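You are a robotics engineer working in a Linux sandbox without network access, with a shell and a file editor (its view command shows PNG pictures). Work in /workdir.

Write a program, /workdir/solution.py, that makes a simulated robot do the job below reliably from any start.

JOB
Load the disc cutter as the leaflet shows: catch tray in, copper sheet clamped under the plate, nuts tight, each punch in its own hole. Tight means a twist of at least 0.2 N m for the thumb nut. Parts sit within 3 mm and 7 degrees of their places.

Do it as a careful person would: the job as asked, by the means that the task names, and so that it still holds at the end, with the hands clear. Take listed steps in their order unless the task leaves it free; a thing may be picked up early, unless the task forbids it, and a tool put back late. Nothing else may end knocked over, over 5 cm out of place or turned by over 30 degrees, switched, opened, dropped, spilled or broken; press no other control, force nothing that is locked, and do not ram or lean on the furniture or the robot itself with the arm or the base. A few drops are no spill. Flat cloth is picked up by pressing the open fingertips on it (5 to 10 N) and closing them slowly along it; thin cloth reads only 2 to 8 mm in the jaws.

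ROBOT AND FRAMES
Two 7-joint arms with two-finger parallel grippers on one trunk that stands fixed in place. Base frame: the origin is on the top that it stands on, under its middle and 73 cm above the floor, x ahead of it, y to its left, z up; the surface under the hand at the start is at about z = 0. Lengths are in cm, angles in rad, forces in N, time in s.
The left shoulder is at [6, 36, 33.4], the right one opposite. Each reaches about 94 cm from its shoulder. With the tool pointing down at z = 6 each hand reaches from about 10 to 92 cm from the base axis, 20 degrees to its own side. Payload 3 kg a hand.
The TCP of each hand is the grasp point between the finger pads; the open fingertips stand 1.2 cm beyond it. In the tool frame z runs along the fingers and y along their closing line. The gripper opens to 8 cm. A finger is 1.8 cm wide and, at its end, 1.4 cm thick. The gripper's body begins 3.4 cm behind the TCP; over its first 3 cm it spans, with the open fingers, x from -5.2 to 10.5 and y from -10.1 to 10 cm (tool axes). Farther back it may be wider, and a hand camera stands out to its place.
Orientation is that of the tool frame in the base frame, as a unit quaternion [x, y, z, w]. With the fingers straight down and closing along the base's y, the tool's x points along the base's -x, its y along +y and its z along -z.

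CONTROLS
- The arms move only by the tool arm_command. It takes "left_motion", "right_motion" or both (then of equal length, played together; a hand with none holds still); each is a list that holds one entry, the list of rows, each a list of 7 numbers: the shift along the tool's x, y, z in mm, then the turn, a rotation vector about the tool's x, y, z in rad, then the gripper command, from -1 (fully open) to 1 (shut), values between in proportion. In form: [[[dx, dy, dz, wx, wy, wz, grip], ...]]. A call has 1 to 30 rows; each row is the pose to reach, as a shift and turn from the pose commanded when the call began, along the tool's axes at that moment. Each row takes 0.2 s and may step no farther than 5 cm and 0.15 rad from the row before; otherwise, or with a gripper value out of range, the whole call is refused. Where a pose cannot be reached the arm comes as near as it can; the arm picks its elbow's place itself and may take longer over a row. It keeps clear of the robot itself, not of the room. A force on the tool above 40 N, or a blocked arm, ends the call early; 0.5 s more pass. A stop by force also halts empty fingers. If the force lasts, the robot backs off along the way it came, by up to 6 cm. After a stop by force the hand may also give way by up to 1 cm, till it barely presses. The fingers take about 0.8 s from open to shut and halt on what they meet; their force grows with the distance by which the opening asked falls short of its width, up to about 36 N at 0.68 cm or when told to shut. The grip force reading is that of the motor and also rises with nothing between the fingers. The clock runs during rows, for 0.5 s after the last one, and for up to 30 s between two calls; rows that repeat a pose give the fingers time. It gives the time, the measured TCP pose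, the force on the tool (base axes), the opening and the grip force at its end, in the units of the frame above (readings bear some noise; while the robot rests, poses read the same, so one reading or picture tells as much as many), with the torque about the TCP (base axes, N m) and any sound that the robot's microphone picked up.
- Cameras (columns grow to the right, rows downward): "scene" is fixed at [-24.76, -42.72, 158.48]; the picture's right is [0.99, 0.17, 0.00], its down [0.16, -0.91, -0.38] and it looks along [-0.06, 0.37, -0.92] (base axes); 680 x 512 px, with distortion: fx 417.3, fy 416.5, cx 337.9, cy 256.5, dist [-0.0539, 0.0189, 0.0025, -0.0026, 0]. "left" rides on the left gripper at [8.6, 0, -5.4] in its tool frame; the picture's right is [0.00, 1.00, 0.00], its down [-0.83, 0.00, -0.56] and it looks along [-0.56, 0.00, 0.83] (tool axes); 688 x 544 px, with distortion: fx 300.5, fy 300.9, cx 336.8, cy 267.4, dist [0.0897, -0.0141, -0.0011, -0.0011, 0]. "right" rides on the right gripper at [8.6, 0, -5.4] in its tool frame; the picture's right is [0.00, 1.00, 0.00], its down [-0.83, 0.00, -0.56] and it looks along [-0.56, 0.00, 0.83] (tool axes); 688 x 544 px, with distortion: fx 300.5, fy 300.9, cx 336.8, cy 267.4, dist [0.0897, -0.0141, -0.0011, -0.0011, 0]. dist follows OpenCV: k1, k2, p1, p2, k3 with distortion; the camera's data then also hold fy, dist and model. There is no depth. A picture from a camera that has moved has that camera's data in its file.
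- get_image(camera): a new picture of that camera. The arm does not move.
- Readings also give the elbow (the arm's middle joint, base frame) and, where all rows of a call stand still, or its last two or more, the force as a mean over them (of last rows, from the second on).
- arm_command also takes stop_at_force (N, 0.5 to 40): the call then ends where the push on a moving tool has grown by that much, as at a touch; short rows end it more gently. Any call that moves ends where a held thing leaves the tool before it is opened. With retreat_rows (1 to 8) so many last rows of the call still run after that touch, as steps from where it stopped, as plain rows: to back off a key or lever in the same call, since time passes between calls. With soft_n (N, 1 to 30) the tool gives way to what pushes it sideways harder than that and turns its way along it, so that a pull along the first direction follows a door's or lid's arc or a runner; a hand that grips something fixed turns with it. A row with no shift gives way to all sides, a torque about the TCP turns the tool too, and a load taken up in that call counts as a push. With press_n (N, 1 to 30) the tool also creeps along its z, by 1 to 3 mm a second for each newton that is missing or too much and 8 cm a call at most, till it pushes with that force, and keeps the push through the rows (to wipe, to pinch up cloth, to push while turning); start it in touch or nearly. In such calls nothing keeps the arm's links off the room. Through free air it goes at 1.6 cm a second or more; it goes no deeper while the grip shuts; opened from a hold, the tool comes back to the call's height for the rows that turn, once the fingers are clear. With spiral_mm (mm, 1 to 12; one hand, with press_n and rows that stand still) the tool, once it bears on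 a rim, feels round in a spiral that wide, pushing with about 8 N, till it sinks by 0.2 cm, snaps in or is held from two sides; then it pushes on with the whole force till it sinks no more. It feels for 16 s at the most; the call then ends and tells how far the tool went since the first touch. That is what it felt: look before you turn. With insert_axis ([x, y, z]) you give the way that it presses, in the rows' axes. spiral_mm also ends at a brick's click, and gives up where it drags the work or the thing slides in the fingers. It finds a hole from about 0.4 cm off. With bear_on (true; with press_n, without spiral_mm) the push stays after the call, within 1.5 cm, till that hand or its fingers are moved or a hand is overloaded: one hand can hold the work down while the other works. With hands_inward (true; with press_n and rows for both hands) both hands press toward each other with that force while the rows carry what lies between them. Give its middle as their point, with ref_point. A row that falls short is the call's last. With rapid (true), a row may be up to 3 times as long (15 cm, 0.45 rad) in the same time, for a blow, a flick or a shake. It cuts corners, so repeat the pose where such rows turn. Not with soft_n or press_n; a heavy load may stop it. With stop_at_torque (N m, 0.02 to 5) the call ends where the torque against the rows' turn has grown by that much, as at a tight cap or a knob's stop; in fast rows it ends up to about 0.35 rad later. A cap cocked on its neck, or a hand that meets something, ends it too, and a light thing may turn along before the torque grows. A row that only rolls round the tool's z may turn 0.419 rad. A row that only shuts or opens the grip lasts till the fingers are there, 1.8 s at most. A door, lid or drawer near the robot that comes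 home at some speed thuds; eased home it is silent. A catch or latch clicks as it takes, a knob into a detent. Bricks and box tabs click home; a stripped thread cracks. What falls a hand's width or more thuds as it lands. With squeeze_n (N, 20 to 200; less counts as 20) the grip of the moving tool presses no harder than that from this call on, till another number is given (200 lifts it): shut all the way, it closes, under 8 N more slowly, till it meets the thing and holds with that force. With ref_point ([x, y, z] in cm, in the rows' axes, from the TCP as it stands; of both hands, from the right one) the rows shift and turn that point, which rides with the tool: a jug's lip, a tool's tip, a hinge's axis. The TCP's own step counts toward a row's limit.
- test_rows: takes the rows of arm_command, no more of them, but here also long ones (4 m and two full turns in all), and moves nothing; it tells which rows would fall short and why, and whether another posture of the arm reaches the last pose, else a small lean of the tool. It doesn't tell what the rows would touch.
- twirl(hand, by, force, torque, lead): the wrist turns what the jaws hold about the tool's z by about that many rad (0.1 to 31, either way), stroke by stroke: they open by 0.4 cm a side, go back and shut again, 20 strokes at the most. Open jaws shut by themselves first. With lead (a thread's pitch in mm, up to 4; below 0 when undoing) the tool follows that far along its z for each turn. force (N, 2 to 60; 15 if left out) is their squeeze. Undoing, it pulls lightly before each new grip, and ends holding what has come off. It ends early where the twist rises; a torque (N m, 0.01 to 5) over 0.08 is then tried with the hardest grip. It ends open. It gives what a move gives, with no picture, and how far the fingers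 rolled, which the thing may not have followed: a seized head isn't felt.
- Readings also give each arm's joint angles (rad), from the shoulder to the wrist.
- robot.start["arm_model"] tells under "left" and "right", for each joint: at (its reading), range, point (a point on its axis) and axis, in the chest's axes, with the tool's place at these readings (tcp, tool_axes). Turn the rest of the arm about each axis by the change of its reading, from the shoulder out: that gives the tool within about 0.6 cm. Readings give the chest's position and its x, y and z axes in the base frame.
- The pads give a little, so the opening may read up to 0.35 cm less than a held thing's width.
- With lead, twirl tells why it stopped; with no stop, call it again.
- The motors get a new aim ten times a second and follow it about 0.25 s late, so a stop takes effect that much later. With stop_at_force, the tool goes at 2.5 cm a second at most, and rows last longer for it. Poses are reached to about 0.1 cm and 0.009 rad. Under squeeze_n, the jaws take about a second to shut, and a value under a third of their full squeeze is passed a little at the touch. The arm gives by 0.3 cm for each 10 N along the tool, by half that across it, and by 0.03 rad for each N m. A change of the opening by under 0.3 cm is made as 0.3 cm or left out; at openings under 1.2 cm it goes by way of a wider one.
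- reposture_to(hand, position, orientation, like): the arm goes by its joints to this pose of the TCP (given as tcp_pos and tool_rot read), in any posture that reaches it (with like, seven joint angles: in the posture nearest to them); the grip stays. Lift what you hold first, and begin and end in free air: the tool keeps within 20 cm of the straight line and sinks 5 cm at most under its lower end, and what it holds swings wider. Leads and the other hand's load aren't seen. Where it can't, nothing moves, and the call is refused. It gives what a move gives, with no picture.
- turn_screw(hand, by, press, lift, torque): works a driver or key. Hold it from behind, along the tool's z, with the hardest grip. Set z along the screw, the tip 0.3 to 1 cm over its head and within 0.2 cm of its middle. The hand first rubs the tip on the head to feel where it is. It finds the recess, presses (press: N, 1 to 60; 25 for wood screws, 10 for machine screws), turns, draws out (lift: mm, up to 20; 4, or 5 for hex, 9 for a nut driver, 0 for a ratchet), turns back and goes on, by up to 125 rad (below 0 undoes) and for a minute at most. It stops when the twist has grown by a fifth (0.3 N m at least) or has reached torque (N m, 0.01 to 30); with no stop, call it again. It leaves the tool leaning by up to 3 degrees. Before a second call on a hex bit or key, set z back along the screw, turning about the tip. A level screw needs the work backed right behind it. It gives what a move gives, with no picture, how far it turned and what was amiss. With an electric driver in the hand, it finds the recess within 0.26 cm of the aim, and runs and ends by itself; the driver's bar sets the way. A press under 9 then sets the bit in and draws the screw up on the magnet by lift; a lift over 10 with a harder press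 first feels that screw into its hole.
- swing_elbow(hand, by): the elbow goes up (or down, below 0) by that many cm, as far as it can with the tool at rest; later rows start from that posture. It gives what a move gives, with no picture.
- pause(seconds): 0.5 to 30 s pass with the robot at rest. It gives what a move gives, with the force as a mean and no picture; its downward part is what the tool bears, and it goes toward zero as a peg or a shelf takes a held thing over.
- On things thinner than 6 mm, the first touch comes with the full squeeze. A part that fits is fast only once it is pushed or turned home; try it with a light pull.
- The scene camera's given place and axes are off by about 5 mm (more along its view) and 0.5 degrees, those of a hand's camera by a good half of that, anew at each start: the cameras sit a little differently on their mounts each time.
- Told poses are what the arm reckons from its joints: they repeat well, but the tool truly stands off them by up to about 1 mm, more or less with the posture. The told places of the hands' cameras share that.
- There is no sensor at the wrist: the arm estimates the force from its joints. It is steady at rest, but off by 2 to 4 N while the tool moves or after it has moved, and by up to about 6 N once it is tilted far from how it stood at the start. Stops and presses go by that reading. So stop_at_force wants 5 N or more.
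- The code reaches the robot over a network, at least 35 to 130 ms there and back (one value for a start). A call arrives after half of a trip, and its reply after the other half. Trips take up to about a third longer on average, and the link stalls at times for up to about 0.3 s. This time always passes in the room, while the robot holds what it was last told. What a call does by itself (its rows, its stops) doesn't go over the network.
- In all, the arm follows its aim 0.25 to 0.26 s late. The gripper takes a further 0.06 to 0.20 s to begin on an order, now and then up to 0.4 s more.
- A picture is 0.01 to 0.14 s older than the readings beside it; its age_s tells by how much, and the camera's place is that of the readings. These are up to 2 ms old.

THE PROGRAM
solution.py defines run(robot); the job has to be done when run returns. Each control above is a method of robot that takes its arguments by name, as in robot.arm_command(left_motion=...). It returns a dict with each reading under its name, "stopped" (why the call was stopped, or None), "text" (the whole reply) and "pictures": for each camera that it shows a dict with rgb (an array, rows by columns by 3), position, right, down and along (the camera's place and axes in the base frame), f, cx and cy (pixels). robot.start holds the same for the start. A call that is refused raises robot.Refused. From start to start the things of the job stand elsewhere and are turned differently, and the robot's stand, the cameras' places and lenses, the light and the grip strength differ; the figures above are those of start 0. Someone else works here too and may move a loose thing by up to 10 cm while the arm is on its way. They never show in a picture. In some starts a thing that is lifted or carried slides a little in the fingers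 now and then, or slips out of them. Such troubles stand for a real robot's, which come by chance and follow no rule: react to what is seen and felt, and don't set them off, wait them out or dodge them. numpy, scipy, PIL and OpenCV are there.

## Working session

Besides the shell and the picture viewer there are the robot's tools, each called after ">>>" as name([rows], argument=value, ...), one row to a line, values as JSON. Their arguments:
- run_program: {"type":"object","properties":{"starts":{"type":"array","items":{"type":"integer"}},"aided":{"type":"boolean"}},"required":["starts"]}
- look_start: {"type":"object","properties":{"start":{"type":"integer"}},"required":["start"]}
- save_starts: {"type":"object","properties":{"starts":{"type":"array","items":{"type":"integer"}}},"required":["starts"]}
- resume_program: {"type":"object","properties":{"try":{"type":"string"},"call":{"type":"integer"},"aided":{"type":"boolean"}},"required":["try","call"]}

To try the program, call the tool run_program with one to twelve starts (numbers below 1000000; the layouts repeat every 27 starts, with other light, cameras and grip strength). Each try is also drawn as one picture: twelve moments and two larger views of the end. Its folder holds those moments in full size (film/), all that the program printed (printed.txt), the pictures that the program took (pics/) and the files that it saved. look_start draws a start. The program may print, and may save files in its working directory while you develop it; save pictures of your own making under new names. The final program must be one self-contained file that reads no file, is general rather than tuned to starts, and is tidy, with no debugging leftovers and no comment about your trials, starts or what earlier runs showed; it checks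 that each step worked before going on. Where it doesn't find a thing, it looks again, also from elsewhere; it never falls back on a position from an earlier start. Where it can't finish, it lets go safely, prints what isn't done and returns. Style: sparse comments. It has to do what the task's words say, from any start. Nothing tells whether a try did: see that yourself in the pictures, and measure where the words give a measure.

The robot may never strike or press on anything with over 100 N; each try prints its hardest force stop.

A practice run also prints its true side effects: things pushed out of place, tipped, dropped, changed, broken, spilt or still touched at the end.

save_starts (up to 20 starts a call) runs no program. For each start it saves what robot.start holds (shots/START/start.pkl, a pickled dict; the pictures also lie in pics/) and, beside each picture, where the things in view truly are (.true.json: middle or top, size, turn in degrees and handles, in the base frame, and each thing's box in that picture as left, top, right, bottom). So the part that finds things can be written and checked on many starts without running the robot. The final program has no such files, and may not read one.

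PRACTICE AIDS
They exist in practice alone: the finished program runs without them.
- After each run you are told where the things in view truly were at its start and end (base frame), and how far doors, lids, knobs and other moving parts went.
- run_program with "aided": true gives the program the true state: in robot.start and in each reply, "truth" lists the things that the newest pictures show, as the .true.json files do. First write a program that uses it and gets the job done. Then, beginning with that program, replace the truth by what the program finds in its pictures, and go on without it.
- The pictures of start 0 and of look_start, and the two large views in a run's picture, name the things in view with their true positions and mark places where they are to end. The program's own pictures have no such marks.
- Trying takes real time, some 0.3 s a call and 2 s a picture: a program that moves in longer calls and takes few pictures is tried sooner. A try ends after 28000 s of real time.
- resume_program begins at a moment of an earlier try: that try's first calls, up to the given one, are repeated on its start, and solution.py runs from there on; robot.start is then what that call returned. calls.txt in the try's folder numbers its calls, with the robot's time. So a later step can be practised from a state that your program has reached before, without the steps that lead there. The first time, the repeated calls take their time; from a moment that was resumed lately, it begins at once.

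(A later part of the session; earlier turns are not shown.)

```bash
cd /workdir && cat src/c_view.py src/d_fit.py
```

```text
# ---------------------------------------------------------------- pictures

class Lens:
    """What is learnt about a hand camera: the correction to its mount, and how the bare bench looks in it."""

    def __init__(self):
        self.mount, self.white = np.zeros(6), None


class View:
    """One picture of a hand camera."""

    def __init__(self, picture, lens, tool, width):
        axes = np.array([picture['right'], picture['down'], picture['along']], float).T
        self.told = pose(picture['position'], Rotation.from_matrix(axes).as_matrix())
        self.lens, self.tool, self.width, self.tints = lens, tool, width, {}
        self.focal = np.array([picture['f'], picture.get('fy', picture['f'])], float)
        self.centre = np.array([picture['cx'], picture['cy']], float)
        self.dist = np.array(picture.get('dist', np.zeros(5)), float)
        self.rgb = np.asarray(picture['rgb'], np.uint8)
        self.free = np.zeros(self.rgb.shape[:2], np.uint8)
        self.free[4:int(self.centre[1] + 0.78 * self.focal[1]), 4:-4] = 1
        for side in (1, -1):
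            finger = (FINGER + Y * width / 2) * [1, side, 1]
            for part in (finger[:, 2] >= -0.7, finger[:, 2] <= -0.7):
                hull = cv2.convexHull(self.project(apply(tool, finger[part])).round().astype(np.int32))
                cv2.fillConvexPoly(self.free, hull, 0)
                cv2.polylines(self.free, [hull], True, 0, 8 if lens.mount.any() else 20)
        smooth = cv2.GaussianBlur(self.rgb.astype(np.float32), (0, 0), 0.7)
        if lens.white is None:
            bench = self.project(np.stack(np.meshgrid(np.arange(8, 45), np.arange(-45, 45), 0), -1).reshape(-1, 3))
            colours = sample(smooth, bench[self.shows(bench)])
            lens.white = np.median(colours[colours.sum(1) > np.percentile(colours.sum(1), 55)], 0)
        self.balanced = (smooth + 4) / (lens.white + 4)
        patch = cv2.blur(self.balanced[10:300], (1, 3))
        self.noise = np.median(np.linalg.norm(np.gradient(patch, axis=1), axis=2) / np.sqrt(patch.mean(2) + 0.05))

    def shows(self, pixels):
        return sample(self.free, pixels, cv2.INTER_NEAREST) > 0

    def tint(self, name):
        """How much each pixel looks like the named material, from 0 to 1."""
        if name not in self.tints:
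            tone = np.log(cv2.GaussianBlur(self.balanced, (0, 0), 0.7))
            light, red, blue = tone.sum(2) / 3, tone[..., 0] - tone[..., 1], tone[..., 2] - tone[..., 1]
            if name == 'green':
                value = ramp(red, -0.1, -0.2) * ramp(blue, 0.15, 0.05)
            elif name == 'blue':
                value = ramp(red, -0.08, -0.16) * ramp(blue, 0.12, 0.22)
            elif name == 'red':
                value = ramp(red + blue, 0.25, 0.5) * ramp(red, 0.25, 0.4)
            elif name == 'copper':
                value = ramp(red, 0.2, 0.33) * ramp(red + blue, 0.4, 0.25)
                value = np.maximum(value, ramp(light, 0.22, 0.36))
            elif name == 'brass':
                value = ramp(blue, -0.16, -0.32) * ramp(red, 0.36, 0.26)
            else:
                size = int(np.clip(3.2 * self.focal[0] / (self.eye[2] - 3), 25, 110))
                around = cv2.morphologyEx(tone[..., 1], cv2.MORPH_CLOSE, np.ones((size, size), np.uint8))
                on_board = ramp(cv2.blur(self.tint('green'), (size, size)), 0.2, 0.4)
                on_board *= ramp(np.abs(red + 0.02), 0.22, 0.12) * ramp(np.abs(blue - 0.05), 0.24, 0.14)
                grey = np.maximum(ramp(np.abs(red - 0.08), 0.32, 0.22), ramp(light, -1.25, -1.55) * ramp(red, 0.3, 0.2))
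                sunk = ramp(around - tone[..., 1], 0.3, 0.7) * grey * ramp(blue, 0.3, 0.2)
                value = np.maximum(on_board, sunk) * ramp(light, -0.3, -0.65)
            self.tints[name] = value.astype(np.float32)
        return self.tints[name]

    def camera(self, mount=None):
        mount = self.lens.mount if mount is None else mount
        return self.told @ twisted(mount)

    @property
    def eye(self):
        return self.camera()[:3, 3]

    def project(self, points, mount=None):
        """Pixels of points; those behind or far beside the camera land outside the picture."""
        camera = self.camera(mount)
        x, y, z = np.tensordot(camera[:3, :3].T, points - camera[:3, 3], (1, -1))
        depth = np.maximum(z, np.sqrt(x * x + y * y) / 2 + 1e-6)
        x, y = x / depth, y / depth
        k1, k2, p1, p2, k3 = self.dist
        r = x * x + y * y
        scale = 1 + r * (k1 + r * (k2 + r * k3))
        return np.stack([(x * scale + 2 * p1 * x * y + p2 * (r + 2 * x * x)) * self.focal[0] + self.centre[0],
                         (y * scale + p1 * (r + 2 * y * y) + 2 * p2 * x * y) * self.focal[1] + self.centre[1]], -1)


def sample(image, pixels, mode=cv2.INTER_LINEAR):
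    """Values of an image at an array of pixels; zero outside."""
    flat = np.asarray(pixels, np.float32).reshape(-1, 2)
    padded = np.zeros((len(flat) // 128 + 1, 128, 2), np.float32)
    padded.reshape(-1, 2)[:len(flat)] = flat
    values = cv2.remap(image, padded, None, mode).reshape((-1,) + image.shape[2:])
    return values[:len(flat)].reshape(np.shape(pixels)[:-1] + image.shape[2:])



# ---------------------------------------------------------------- fitting shapes to pictures

def strokes(corners, step=0.3):
    """Samples along a closed line, each as a point and a second one just beyond it."""
    closed = np.concatenate([corners, corners[:1]])
    run = np.r_[0, np.cumsum(np.linalg.norm(np.diff(closed, axis=0), axis=1))]
    at = np.linspace(0, run[-1], max(14, round(run[-1] / step)), endpoint=False)[:, None] + [0.05, 0.06]
    return np.stack([np.interp(at, run, coordinate) for coordinate in closed.T], -1)


def circle(radius, z, y=0.0):
    angles = np.linspace(0, 2 * np.pi, 32, endpoint=False)
    return np.c_[radius * np.cos(angles), y + radius * np.sin(angles), np.full(32, z)]


def rectangle(x0, x1, y0, y1, z):
    return np.array([(x0, y0, z), (x1, y0, z), (x1, y1, z), (x0, y1, z)], float)


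class Shape:
    """A thing's solids, the convex bodies whose outline shows in its tint, and the edges marked on it."""

    def __init__(self, blocks, bodies=(), marks=(), tint=None, step=0.3):
        self.blocks, self.tint = blocks, tint
        self.bodies = [np.concatenate(body) for body in bodies]
        self.marks = np.concatenate([strokes(mark, step) for mark in marks] + [np.zeros((0, 2, 3))])
        self.points = np.concatenate([block.surface() for block in blocks])
        self.middle = (self.points.min(0) + self.points.max(0)) / 2

    def solids(self, T):
        return [block.placed(T) for block in self.blocks]

    def outline(self, T, view):
        camera = inverse(view.camera()) @ T

        def flat(points):
            local = apply(camera, points)
            return (view.focal * local[:, :2] / np.maximum(local[:, 2:], 0.5)).astype(np.float32)

        rims = [body[cv2.convexHull(flat(body), returnPoints=False)[:, 0]] for body in self.bodies]
        found = [np.zeros((0, 2, 3))]
        for rim in rims:
            edges = strokes(rim, 0.25)
            for other in (flat(other) for other in rims if other is not rim):
                edges = edges[[cv2.pointPolygonTest(other, p, True) < -1 for p in flat(edges[:, 0]).tolist()]]
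            found.append(edges)
        return np.concatenate(found)

    def edges(self, T, view, others=()):
        """The samples of its edges that the view shows, in its own frame, and which lie on the outline."""
        outline = self.outline(T, view)
        edges = np.concatenate([outline, self.marks])
        outer = np.arange(len(edges)) < len(outline)
        points = apply(T, edges[:, 0])
        seen = view.shows(view.project(points))
        raised = points + 0.1 * np.sign(edges[:, 0, 2:] - 0.5) * T[:3, 2]
        seen[~outer] &= ~hidden(raised[~outer], view.eye, self.solids(T))
        seen &= ~hidden(points, view.eye, others)
        return edges[seen], outer[seen]


def nearest_edges(view, edges, outer, tint, reach):
    """For each sample: the best edge within reach across it, the normal, its offset in pixels and its weight."""
    pixels = view.project(edges)
    along = unit(pixels[:, 1] - pixels[:, 0])
    normal = along[:, ::-1] * [1, -1]
    step = 0.5 if reach < 9 else 1.0
    offsets = np.arange(-reach - 2, reach + 2.01, step)
    line = pixels[:, :1] + offsets[:, None] * normal[:, None]
    profile = sum(sample(view.balanced, line + k * along[:, None]) for k in (-1, 0, 1)) / 3
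    change = np.linalg.norm(np.gradient(profile, step, axis=1), axis=2) / np.sqrt(profile.mean(2) + 0.05)
    fitting = view.shows(line).astype(float)
    if tint:
        inside = sample(view.tint(tint), line - 2.5 * normal[:, None])
        outside = sample(view.tint(tint), line + 2.5 * normal[:, None])
        fitting *= np.where(outer[:, None], 0.3 + 0.7 * ramp(inside - outside, -0.1, 0.4), 1)
    peak = (change >= np.roll(change, 1, 1)) & (change >= np.roll(change, -1, 1)) & (np.abs(offsets) <= reach)
    merit = peak * fitting * np.sqrt(change) * (1 - 0.5 * (offsets / reach) ** 2)
    best = np.clip(merit.argmax(1), 1, len(offsets) - 2)
    rows = np.arange(len(best))
    a, b, c = (change[rows, best + k] for k in (-1, 0, 1))
    offset = offsets[best] + step * np.clip(0.5 * (a - c) / np.minimum(a - 2 * b + c, -1e-6), -0.5, 0.5)
    weight = (peak * fitting)[rows, best] * ramp(b, 2 * view.noise, 5 * view.noise + 0.01)
    return pixels[:, 0] + offset[:, None] * normal, normal, offset, weight


def agreement(shape, T, views, others=()):
    """The share of the shape's visible edges that the pictures bear out, and how many samples are visible."""
    total, count = 0.0, 0
    for view in views:
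        edges, outer = shape.edges(T, view, others)
        if len(edges) > 3:
            _, _, offset, weight = nearest_edges(view, apply(T, edges), outer, shape.tint, 2)
            total, count = total + (weight * np.exp(-(offset / 1.3) ** 2)).sum(), count + len(edges)
    return total / max(count, 1), count


def fit(shape, T, views, spread, reaches=(6, 3, 2), others=(), frame=None, lens=None):
    """The pose near T whose edges match the views.

    spread gives the likely shift (cm) and turn (degrees) along the frame's axes, by default upright ones at the
    shape's middle. With a lens, the mount of its camera is corrected as well.
    """
    frame = pose(apply(T, shape.middle)) if frame is None else frame
    sigma = np.r_[spread[:3], np.radians(spread[3:]), [0.3] * 3 + [0.006] * 3 if lens else []]
    x = np.r_[np.zeros(6), lens.mount if lens else []]
    local = inverse(frame) @ T

    def posed(x):
        return frame @ twisted(x) @ local

    for reach in reaches:
        found = []
        for view in views:
            edges, outer = shape.edges(posed(x), view, others)
            if len(edges) > 3:
                nearness = np.clip(28 / np.linalg.norm(view.eye - frame[:3, 3]), 1, 1 + max(reach - 2, 0) / 4)
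                found.append((view, edges[:, 0],
                              *nearest_edges(view, apply(posed(x), edges), outer, shape.tint, round(reach * nearness))))
        if not found:
            break

        def misses(x):
            at, mount = posed(x), x[6:] if lens else None
            return np.concatenate([((view.project(apply(at, points), mount) - pixels) * normal).sum(1)
                                   for view, points, pixels, normal, _, _ in found])

        trust, miss = np.concatenate([f[-1] for f in found]), misses(x)
        slope = np.stack([(misses(x + 1e-3 * step) - miss) / 1e-3 for step in np.diag(sigma)], 1)
        change = np.zeros(len(x))
        for scale in np.linspace(reach, max(0.5, reach / 4), 6):
            weight = trust / (1 + ((miss + slope @ change) / scale) ** 2) / (4 * scale ** 2)
            change = -np.linalg.solve(slope.T * weight @ slope + np.eye(len(x)), slope.T * weight @ miss + x / sigma)
        x = x + change * sigma
        if lens:
            lens.mount = x[6:]
    return posed(x)


def hole_marks(z):
    return [circle(size / 2 + 0.015, z, y) for size, y in HOLE_Y.items()]


def cuboid(x0, x1, y0, y1, z0, z1, bevel=0.0):
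    layers = [(z0, 1, 1), (z1, 1, 1), (z0 + bevel, 1, 0), (z0 + bevel, 0, 1), (z1 - bevel, 1, 0), (z1 - bevel, 0, 1)]
    return [rectangle(x0 + a * bevel, x1 - a * bevel, y0 + b * bevel, y1 - b * bevel, z)
            for z, a, b in layers[:6 if bevel else 2]]


def punch_shape(size):
    r = size / 2
    body = [circle(r - 0.01, 0), circle(r - 0.01, PUNCH_LENGTH - 0.35), circle(r - 0.15, PUNCH_LENGTH)]
    return Shape([rod(pose(), r, 0, PUNCH_LENGTH)], [body], tint='black')


CUTTER = Shape(
    [block(-2.2, 2.2, -10, 10, 3.2, DIE_TOP), block(3.4, 4, -7, 7, BOARD_TOP, 3.2),
     block(-4, 4, 7, 10.4, BOARD_TOP, 3.2), block(-4, 4, -10.4, -7, BOARD_TOP, 3.2),
     rod(pose(STUD_Y * Y), 0.4, DIE_TOP, STUD_TOP), rod(pose(-STUD_Y * Y), 0.4, DIE_TOP, STUD_TOP)],
    marks=[rectangle(-2.2, 2.2, -10, 10, DIE_TOP), rectangle(-4, 4, -10.4, 10.4, 3.2), *hole_marks(DIE_TOP)])
BOARD = Shape([block(-10, 14, -28, 28, 0, BOARD_TOP)], [[rectangle(-10, 14, -28, 28, BOARD_TOP)]], tint='green')
RACKS = [block(8.2, 11.85, 13.2, 26.9, 0, 2.3), block(8.2, 11.85, -26.9, -13.2, 0, 2.3)]
BATTEN_TOP = (10.5, 0, 1.7)
BATTENS = [block(7.9, 13.1, y - 0.4, y + 0.4, 0, 1.7) for y in (-6.9, 6.9)]
BATTENS += [block(-6.2, -3.0, y - 0.4, y + 0.4, 0, 2.1) for y in (15, 25)]
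CARD = pose((0, 0, 0.5), turn(Y, 30))
LEAFLET = Shape([Solid(CARD, (0, -21, 0), (14, 21, 30))], step=0.6,
                marks=[apply(CARD, rectangle(0, 30, -21, 21, 0)[:, ::-1])])
TRAY = Shape([block(-3.3, 3.3, -6.6, 6.6, 0, 1.6), block(-6, -3.3, -0.8, 0.8, 0, 1.8)],
             [cuboid(-3.3, 3.3, -6.6, 6.6, 0, 1.6, 0.12), cuboid(-6, -3, -0.8, 0.8, 0, 1.8, 0.12)], tint='red')
SHEET = Shape([block(-2.7, 2.7, -7.5, 7.5, 0, 0.1)], [cuboid(-2.7, 2.7, -7.5, 7.5, 0, 0.1)], tint='copper')
PLATE = Shape([block(-2.1, 2.1, -10, 10, 0, 1.2)], [cuboid(-2.1, 2.1, -10, 10, 0, 1.2)],
              [rectangle(-2.1, 2.1, -10, 10, 1.2), *hole_marks(1.1), circle(0.42, 1.1, STUD_Y), circle(0.42, 1.1, -STUD_Y)])
NUT = Shape([rod(pose(), 1.3, 0.4, 1.5), rod(pose(), 0.73, 0, 0.4)],
            [[circle(1.22, 0.42), circle(1.3, 0.5), circle(1.3, 1.44), circle(1.24, 1.5)], [circle(0.73, 0), circle(0.73, 0.5)]],
            [circle(0.43, 1.5), circle(0.43, 0), circle(0.73, 0)], 'brass', 0.2)
PUNCHES = {size: punch_shape(size) for size in HOLE_Y}
```

```bash
cd /workdir && cat z_debug.py lib.py mkexp.py x1.py ed.py dev.sh build.sh; ls; ls runs; nproc
```

```text
import pickle, time, traceback
D = dict(n=0, truth=[], views=[], t0=time.process_time())
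SIZES = {'ten': 1.0, 'twelve': 1.2, 'fourteen': 1.4, 'sixteen': 1.6, 'nineteen': 1.9, 'twenty-two': 2.2}
def shape_of(t):
    n = t['name']
    return PUNCHES[SIZES[n.split()[0]]] if 'punch' in n else {'catch tray': TRAY, 'copper sheet': SHEET, 'guide plate': PLATE, 'thumb nut': NUT, 'disc cutter base': CUTTER}.get(n)
def say(*a):
    with open('log.txt', 'a') as f: print(f"[{D['n']} {D.get('t', 0):.0f}s cpu{time.process_time() - D['t0']:.0f}]", *a, file=f)
def r2(v, n=2): return np.round(np.asarray(v, float), n).tolist()
def err(p):
    if p.T is None: return f'{p.name}: none'
    ts = [t for t in D['truth'] if shape_of(t) is p.shape]
    s = f'{p.name} at{r2(p.middle - D["job"].bench.board[:3, 3], 1)} tilt {tilt_of(p.T):.0f} s{p.score:.2f}'
    if not ts: return s
    t = min(ts, key=lambda t: np.linalg.norm(p.middle - t['centre']))
    s += f' ERR{r2(p.middle - t["centre"])} truetilt {t["tilt"]}'
    if p.shape in (TRAY, PLATE, SHEET, CUTTER): s += f' dyaw {(heading(p.T) - t["yaw"]) % 180 - 90:.1f}'
    return s
_call = Link.call
def call(self, name, **kw):
    D['n'] += 1
    try: r = getattr(self.robot, name)(**kw)
    except self.robot.Refused as e:
        say('REFUSED', name, str(e)[:150]); raise
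    if 'truth' in r and name == 'get_image': D['truth'] = r['truth']
    if 'time_s' in r: D['t'] = r['time_s']
    if r.get('stopped') or name == 'twirl' or 'spiral_mm' in kw:
        a = D['job'].arm.name
        say('  stop', name, {k: v for k, v in kw.items() if k in ('stop_at_force', 'torque', 'press_n')}, '|', (r['stopped'] or '')[:110], '| tcp', r2(np.array(r[a + '_tcp_pos']) - D['job'].bench.board[:3, 3]) if D['job'].bench.board is not None else '', 'F', r[a + '_contact_force'], 'w', r[a + '_width'],
            [l[:150] for l in r['text'].splitlines() if not l.startswith(('left_', 'right_', 'chest', 'time_s', 'stopped'))][:3])
    if name == 'test_rows' and 'fall short' in r['text']: say('  test_rows', r['text'][:200])
    class Fake:
        def __getattr__(s, n): return lambda **k: r
    real, self.robot = self.robot, Fake()
    try: return _call(self, name, **kw)
    finally: self.robot = real
Link.call = call
_look = Arm.look
def look(self):
    v = _look(self); v.n = D['n']; j = D['job']; b = j.bench
    D['views'].append(dict(n=D['n'], hand=self.name, tool=v.tool, width=v.width, mount=self.lens.mount.copy(), white=self.lens.white, truth=D['truth'], tag=traceback.extract_stack()[-2].name,
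        held=j.held and b.parts.index(j.held), grip=j.held and j.grip.tool, joints=(j.left.joints, j.right.joints),
        state=dict(board=b.board, leaflet=b.leaflet, cutter=b.cutter.T, cloth=[(c.T, c.half) for c in b.cloth], parts=[(p.T, p.done) for p in b.parts])))
    return v
Arm.look = look
def wrap(cls, name, after, before=None):
    f = getattr(cls, name)
    def g(self, *a, **k):
        if before: before(self, *a, **k)
        r = f(self, *a, **k); after(self, r, *a, **k); return r
    setattr(cls, name, g)
def after_survey(j, r):
    b = j.bench; say('SURVEY', err(b.cutter), 'leaflet', None if b.leaflet is None else r2((inverse(b.board) @ b.leaflet)[:2, 3], 1))
    seen = {}
    for v in D['views'][-30:]:
        for t in v['truth']:
            if shape_of(t): seen[(t['name'], tuple(np.round(np.array(t['centre']) / 2)) if 'nut' in t['name'] else 0)] = t
    keep, D['truth'] = D['truth'], list(seen.values())
    for p in b.parts:
        if not p.done: say('   ', err(p))
    D['truth'] = keep
wrap(Job, 'survey', after_survey)
def lean_of(T): return f'yaw {math.degrees(math.atan2(-T[1, 0], -T[0, 0])):.0f} lean {math.degrees(math.asin(np.clip(T[2, 0], -1, 1))):.0f}'
wrap(Job, 'carry_out', lambda j, r, m: say('  ->', 'DONE' if m.part.done else 'not done', err(m.part)),
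     lambda j, m: say('MOVE', m.part.name, m.arm.name, 'final' if m.final else 'aside' + str(r2(m.place.T[:3, 3] - j.bench.board[:3, 3], 1)), f'cost {m.grip.cost:.1f}+{m.pick.cost:.1f}+{m.place.cost:.1f}', 'pick', lean_of(m.pick.T @ m.grip.tool), 'RELAY' * bool(m.grip.relay) + 'ASKEW' * m.grip.askew, 'place', lean_of(m.place.T @ (m.grip.relay or m.grip).tool), 'grip', r2(m.grip.approach[:3, 3])))
wrap(Bench, 'track', lambda b, r, p, v: say('  track', err(p)))
wrap(Bench, 'check_seat', lambda b, r, p, v: say('  seat', r, err(p), 'rel', r2((inverse(b.cutter.T) @ p.T)[:3, 3])))
def before_sight(j, final): D['g'] = j.grip.tool
def after_sight(j, r, final):
    p = j.held; d = inverse(j.grip.tool) @ D['g']
    say('  sight', err(p), 'change', r2((inverse(j.grip.tool) @ pose(p.shape.middle) - inverse(D['g']) @ pose(p.shape.middle))[:3, 3]), f'{math.degrees(rotvec(d[:3, :3])[1]):.1f}', 'w', j.arm.width, '| cutter', err(j.bench.cutter).split('ERR')[-1] if final else '')
wrap(Job, 'sight', after_sight, before_sight)
wrap(Job, 'lower', lambda j, r, g, f: say('  lower', r, 'short', r2(j.arm.tool[:3, 3] - (g @ j.grip.tool)[:3, 3]), 'F', r2(j.arm.read('contact_force'), 1)))
wrap(Planner, 'travel', lambda p, r, g: r or say('  NO WAY', p.arm.name, r2(p.arm.joints), r2(g)))
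_init = Job.__init__
def init(self, robot):
    D['job'] = self; _init(self, robot)
Job.__init__ = init
_tinit = Trouble.__init__
def tinit(self, *a): say('TROUBLE', *a); Exception.__init__(self, *a)
Trouble.__init__ = tinit
_run = run
def run(robot):
    try: _run(robot)
    finally:
        pickle.dump(dict(views=D['views'], start={k: v for k, v in robot.start.items() if k not in ('pictures',)}), open('views.pkl', 'wb')); say('END'); print(D['n'], 'calls', len(D['views']), 'pictures', D.get('t'), 's, cpu', round(time.process_time() - D['t0']))
import glob, pickle, sys, time
for f in sorted(glob.glob('/workdir/src/[a-z]_*.py')): exec(compile(open(f).read(), f, 'exec'))
def data(s):
    d = pickle.load(open(sorted(glob.glob(f'/workdir/runs/*_start{s}/data.pkl'))[-1], 'rb'))
    mounts = {h: Lens() for h in HANDS}
    vs = []
    for k in d['shots']:
        v = View(k['picture'], mounts[k['hand']], k['tool'], k['width']); v.tag, v.hand = k['tag'], k['hand']; vs.append(v)
    return vs, d['truth']
def sheet_of(ims, cols, sc=1.0, f='/workdir/v.png'):
    ims = [cv2.resize(i, None, fx=sc, fy=sc, interpolation=cv2.INTER_AREA if sc < 1 else cv2.INTER_CUBIC) for i in ims]
    ims = [np.dstack([i] * 3) if i.ndim == 2 else i for i in ims]
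    while len(ims) % cols: ims.append(np.zeros_like(ims[0]))
    cv2.imwrite(f, np.vstack([np.hstack(ims[i:i + cols]) for i in range(0, len(ims), cols)])[:, :, ::-1])
def crop(v, P, size=200, sc=2, marks=None):
    u = v.project(np.array(P, float)); M = np.array([[-sc, 0, size / 2 + sc * u[0]], [0, -sc, size / 2 + sc * u[1]]])
    im = cv2.warpAffine(v.rgb, M, (size, size), flags=cv2.INTER_CUBIC)
    if marks is not None:
        for p in v.project(marks) @ M[:, :2].T + M[:, 2]: cv2.circle(im, tuple(np.clip(p, -9, 9999).round().astype(int).tolist()), 1, (0, 255, 255), -1)
    return im
def phys(run, f='phys.pkl'):
    d = pickle.load(open(glob.glob(f'/workdir/runs/{run}*/{f}')[0], 'rb'))
    mounts = {h: Lens() for h in HANDS}; vs = []
    for k in d['shots']:
        v = View(k['picture'], mounts[k['hand']], k['tool'], k['width']); v.tag, v.hand, v.truth = k['tag'], k['hand'], k.get('truth'); vs.append(v)
    return vs
def lab(im, t):
    im = np.ascontiguousarray(im); cv2.putText(im, t, (5, 20), 0, 0.7, (0, 255, 255), 2); return im

def ortho(v, C, x0, x1, y0, y1, z, ppc, img=None):
    xs = np.arange(x1, x0, -1 / ppc); ys = np.arange(y1, y0, -1 / ppc)
    P = np.stack([*np.meshgrid(xs, ys, indexing='ij'), np.full((len(xs), len(ys)), z)], -1)
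    uv = v.project(apply(C, P)).astype(np.float32)
    return cv2.remap(v.rgb if img is None else img, uv, None, cv2.INTER_CUBIC)
def get(tr, n): return [t for t in tr if n in t['name']]
def cutter_of(tr): return pose(np.array(get(tr, 'cutter base')[0]['centre']) * [1, 1, 0])
def calibrated(s):
    vs, tr = data(s); C = cutter_of(tr)
    for h in HANDS:
        hv = [v for v in vs if v.hand == h and v.tag in ('die', 'survey')]
        if hv: fit(CUTTER, C, hv, (1, 1, .01, .05, .05, 3), (12, 8, 5, 3, 2, 2), lens=hv[0].lens)
    return vs, tr, C
SIZES = {'ten': 1.0, 'twelve': 1.2, 'fourteen': 1.4, 'sixteen': 1.6, 'nineteen': 1.9, 'twenty-two': 2.2}
def shape_of(t):
    n = t['name']
    return PUNCHES[SIZES[n.split()[0]]] if 'punch' in n else {'catch tray': TRAY, 'copper sheet': SHEET, 'guide plate': PLATE, 'thumb nut': NUT}.get(n)
def rough(t):
    sh = shape_of(t); return pose(t['centre'], turn(Z, t['yaw'] + 90)) @ pose(-sh.middle)
def overlay(v, sh, T, size=400, sc=2, others=()):
    e, o = sh.edges(T, v, others); return crop(v, apply(T, sh.middle), size, sc, apply(T, e[:, 0]))
def trunk_solids():
    t = [rod(pose(), 5, 0, 7.5), rod(pose((-4, 0, 0)), 3, 0, 110)]
    for y in (36, -36): T = pose((6, y, 0)); t += [rod(T, 8, 0, 28), Solid(T, (-16, -9.5, 0), (3.5, 9.5, 5))]
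    return t
def compare(bench, tr, quiet=True):
    out = []
    for p in bench.parts:
        ts = [t for t in tr if shape_of(t) is p.shape]
        if p.T is None: out.append(f'MISSING {p.name}'); continue
        if not ts: continue
        t = min(ts, key=lambda t: np.linalg.norm(p.middle - t['centre'])); e = p.middle - t['centre']
        dt = tilt_of(p.T) - t['tilt']; dy = 0
        if p.shape in (TRAY, PLATE, SHEET): dy = (heading(p.T) - t['yaw'] - 90 + 180) % 360 - 180
        if p.shape is SHEET: dy = (dy + 90) % 180 - 90
        bad = np.linalg.norm(e) > 0.3 or abs(dt) > 4 or abs(dy) > 2
        if bad or not quiet: out.append(f"{'BAD ' if bad else ''}{p.name} e{e.round(2).tolist()} tilt {tilt_of(p.T):.0f}/{t['tilt']} dy {dy:.1f} s{getattr(p, 'score', 0):.2f}")
        elif p.size and t['tilt'] > 45: out.append(f'{p.name} top->{p.T[:2, 2].round(1).tolist()} at x{(p.middle - bench.board[:3, 3])[0]:.0f}')
    return out
class FakeRobot:
    class Refused(Exception): pass
    def __init__(s): s.start = pickle.load(open('/workdir/shots/13/start.pkl', 'rb'))
def job_from(state):
    j = Job(FakeRobot()); b = j.bench
    b.board, b.leaflet, b.cutter.T = state['board'], state['leaflet'], state['cutter']; b.cloth = [Solid(T, -h, h) for T, h in state['cloth']]
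    for p, (T, d) in zip(b.parts, state['parts']): p.T, p.done = T, d
    b.sheet.home = b.sheet.T
    return j
def lean_of(T): return f'y{math.degrees(math.atan2(-T[1, 0], -T[0, 0])):.0f} l{math.degrees(math.asin(np.clip(T[2, 0], -1, 1))):.0f}'
def dry(j, verbose=True):
    b = j.bench; out = []
    def carry_out(m):
        t = time.time() - j.t0
        if verbose or not m.final or m.cost > 3.5 or t > 8: out.append(f"{m.part.name} {m.arm.name[0]} {'' if m.final else 'ASIDE' + str((m.place.T[:3, 3] - b.board[:3, 3]).round().tolist()) + ' T%d' % tilt_of(m.place.T)} {'RELAY ' + lean_of(m.grip.relay.tool) + str(m.grip.relay.tool[2, 3]) + ('' if j.chooser.meeting(m.arm, m.part, m.grip, m.grip.relay) else ' NOMEET') if m.grip.relay else ''}{'ASKEW' * m.grip.askew} g{m.grip.approach[:3, 3].round(1).tolist()} c{m.grip.cost:.1f}+{m.pick.cost:.1f}+{m.place.cost:.1f} {lean_of(m.pick.T @ m.grip.tool)}>{lean_of(m.place.T @ (m.grip.relay or m.grip).tool)} {t:.0f}s")
        m.part.T, m.part.done = m.place.T, m.final; j.t0 = time.time()
    j.carry_out = carry_out; j.tight = True; j.t0 = time.time()
    try:
        for _ in range(30):
            if not j.step(): break
        else: out.append('LOOP')
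    except Trouble as e: out.append(f'TROUBLE {e} {time.time() - j.t0:.0f}s')
    return out
def why(j, part, n=6, grips=None):
    b = j.bench; rows = []
    loose = [o for o in b.parts if o is not part and o.T is not None and not o.done]
    for g in grips or grips_for(part):
        for T in likenesses(part, part.T):
            tools = np.array([T @ g.approach @ pose(-k * Z) for k in (HOVER, 3, 0)])
            if tools[0, 2, 2] > -0.15: continue
            body, fing = carried(tools, HAND_BODY).reshape(-1, 3), carried(tools, finger_points(g.opening)).reshape(-1, 3)
            th = b.things(part, *loose)
            c = dict(tb=gap(body, th) - .3, tf=gap(fing, th) - .12, sb=gap(body, b.supports()) - .3, sf=gap(fing, b.supports()) - .1, rb=gap(body, b.room()) - .3, rf=gap(fing, b.room()) - .4, trunk=min(gap(body, b.trunk), gap(fing, b.trunk)) - .7)
            for o in loose: c[o.name] = float(room_beside(tools, g.opening, o.solids()).min())
            rows.append((min(v for k, v in c.items() if ' ' not in k), c, g, tools))
    rows.sort(key=lambda r: -r[0])
    for m, c, g, tools in rows[:n]:
        w = [round(float(Planner(a, a.other, a.other.rest, b, [part] + loose).postures(tools[None])[1][0]), 1) for a in (j.left, j.right)]
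        print('   ', lean_of(tools[0]), 'grip', g.tool[:3, 3].round(2), (inverse(g.tool) @ g.approach)[1, 2:].round(2), {k: round(float(v), 2) for k, v in c.items() if v < 0.3}, 'ik L/R', w)
# mkexp.py START_OR_PKL expfile -> solution.py with a known bench
import sys,pickle,glob
src=''.join(open(f).read() for f in sorted(glob.glob('src/*.py')))+open('z_debug.py').read()
a=sys.argv[1]; st=pickle.load(open(a if a.endswith('pkl') else f'bench{a}.pkl','rb'))
def plain(v):
    import numpy as np
    if isinstance(v,np.ndarray): return v.tolist()
    if isinstance(v,(list,tuple)): return [plain(x) for x in v]
    if isinstance(v,dict): return {k:plain(x) for k,x in v.items()}
    return bool(v) if isinstance(v,np.bool_) else v
src+=f'''
STATE = {plain(st)!r}
def known_job(robot):
    j = Job(robot); b = j.bench; A = lambda v: None if v is None else np.array(v)
    b.board, b.leaflet, b.cutter.T = A(STATE['board']), A(STATE['leaflet']), A(STATE['cutter']); b.cloth = [Solid(A(T), -A(h), A(h)) for T, h in STATE['cloth']]
    for p, (T, d) in zip(b.parts, STATE['parts']): p.T, p.done = A(T), d
    b.sheet.home = b.sheet.T
    for arm, (mount, white) in zip((j.left, j.right), STATE.get('lenses', ())): arm.lens.mount, arm.lens.white = A(mount), A(white)
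    return j
def tell(j, tag, name=None):
    a = j.arm; r = j.link.reading
    print(tag, 'tcp', r2(a.tool[:3, 3] - j.bench.board[:3, 3]), 'F', r2(a.read('contact_force'), 1), 'w', a.width, 'ff', a.read('finger_force'), (r['stopped'] or '')[:60])
    if name:
        a.look()
        for t in D['truth']:
            if name in t['name']: print('    ', t['name'], r2(np.array(t['centre']) - j.bench.board[:3, 3]), t['yaw'], t['tilt'])
'''+open(sys.argv[2]).read()
open('solution.py','w').write(src)
def run(robot):
    j = known_job(robot); b = j.bench; P = b.plate; arm = j.right
    for a in (j.left, j.right): a.move(moved(a.tool, max(1, 37 - a.tool[2, 3]) * Z), pace=3)
    def tool(dy, aside=0, yaw=90): return P.T @ pose((aside, dy, 1.45), tool_axes(yaw, 0))
    hover = tool(6.5) @ pose(-7 * Z)
    pl = Planner(arm, arm.other, arm.other.rest, b); pl.trunk = pl.trunk[1:]
    q, w = pl.postures(np.array([[hover, tool(6.5)]])); print(w, heading(P.T))
    print(j.go(arm, q[0])); arm.jaws(5.6)
    for dy in (6.5, 5, 4, 3, 1.5, 0):
        for aside in (0, 1):
            T = tool(dy, aside); r = j.link.call('test_rows', right_motion=[arm.rows([T @ pose(-7 * Z), T], 3)])
            print(dy, aside, 'model gap %.2f' % gap(apply(T, hand_points(5.6)), b.trunk), r['text'][:140].replace('\n', ' '))
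    print(arm.ease(tool(6.5))); tell(j, 'down', 'plate')
    arm.jaws(0, squeeze_n=200); tell(j, 'shut', 'plate')
    for k in (1, 2, 3):
        arm.ease(moved(arm.tool, k * Z), force=20); tell(j, 'up', 'plate')
    arm.wait(15); tell(j, 'wait', 'plate')
import os; os.chdir('/workdir')
def sub(f,a,b,n=1):
    f=f if os.path.exists(f) else [os.path.join('src',x) for x in os.listdir('src') if x.startswith(f+'_')][0]
    s=open(f).read(); assert s.count(a)>=1,(f,a); assert n==0 or s.count(a)==n,(f,a,s.count(a)); open(f,'w').write(s.replace(a,b))
def between(f,a,b,new):
    f=f if os.path.exists(f) else [os.path.join('src',x) for x in os.listdir('src') if x.startswith(f+'_')][0]
    s=open(f).read(); assert s.count(a)==1,(f,a,s.count(a)); i=s.index(a); k=s.index(b,i+1) if b else len(s); open(f,'w').write(s[:i]+new+s[k:])
#!/bin/bash
cd /workdir; ./build.sh src/*.py z_debug.py "$@"; python3 -m pyflakes solution.py 2>/dev/null | head; python3 -c "import ast;ast.parse(open('solution.py').read())"
#!/bin/bash
cat "$@" > /workdir/solution.py
bench0.pkl
bench1.pkl
bench10.pkl
bench11.pkl
bench13.pkl
bench21.pkl
bench25.pkl
bench26.pkl
bench29.pkl
bench4.pkl
bench44.pkl
bench5.pkl
bench7.pkl
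build.sh
c3.pkl
dev.py
dev.sh
e1.py
e2.py
e3.py
e4.py
e5.py
e6.py
e7.py
ed.py
ehead.py
g1.py
g2.py
g3.py
g4.py
g5.py
k1.py
k2.py
lib.py
mkbench.py
mkexp.py
o1.txt
o2.txt
pics
runs
s1.py
shots
show.py
solution.py
src
start0
summ.py
summ2.py
t.py
tdry.py
tf.sh
tfind.py
v.png
x1.py
xlib.py
z_debug.py
002_start1
004_start3
005_start3
006_start3
007_start13
008_start1
008_start5
009_start0
009_start10
009_start11
009_start21
009_start25
009_start26
009_start29
009_start4
009_start44
009_start7
010_start13
011_start13
012_start13
013_start13
014_start13
015_start13
016_start13
017_start13
018_start0
019_start13
019_start7
2
```

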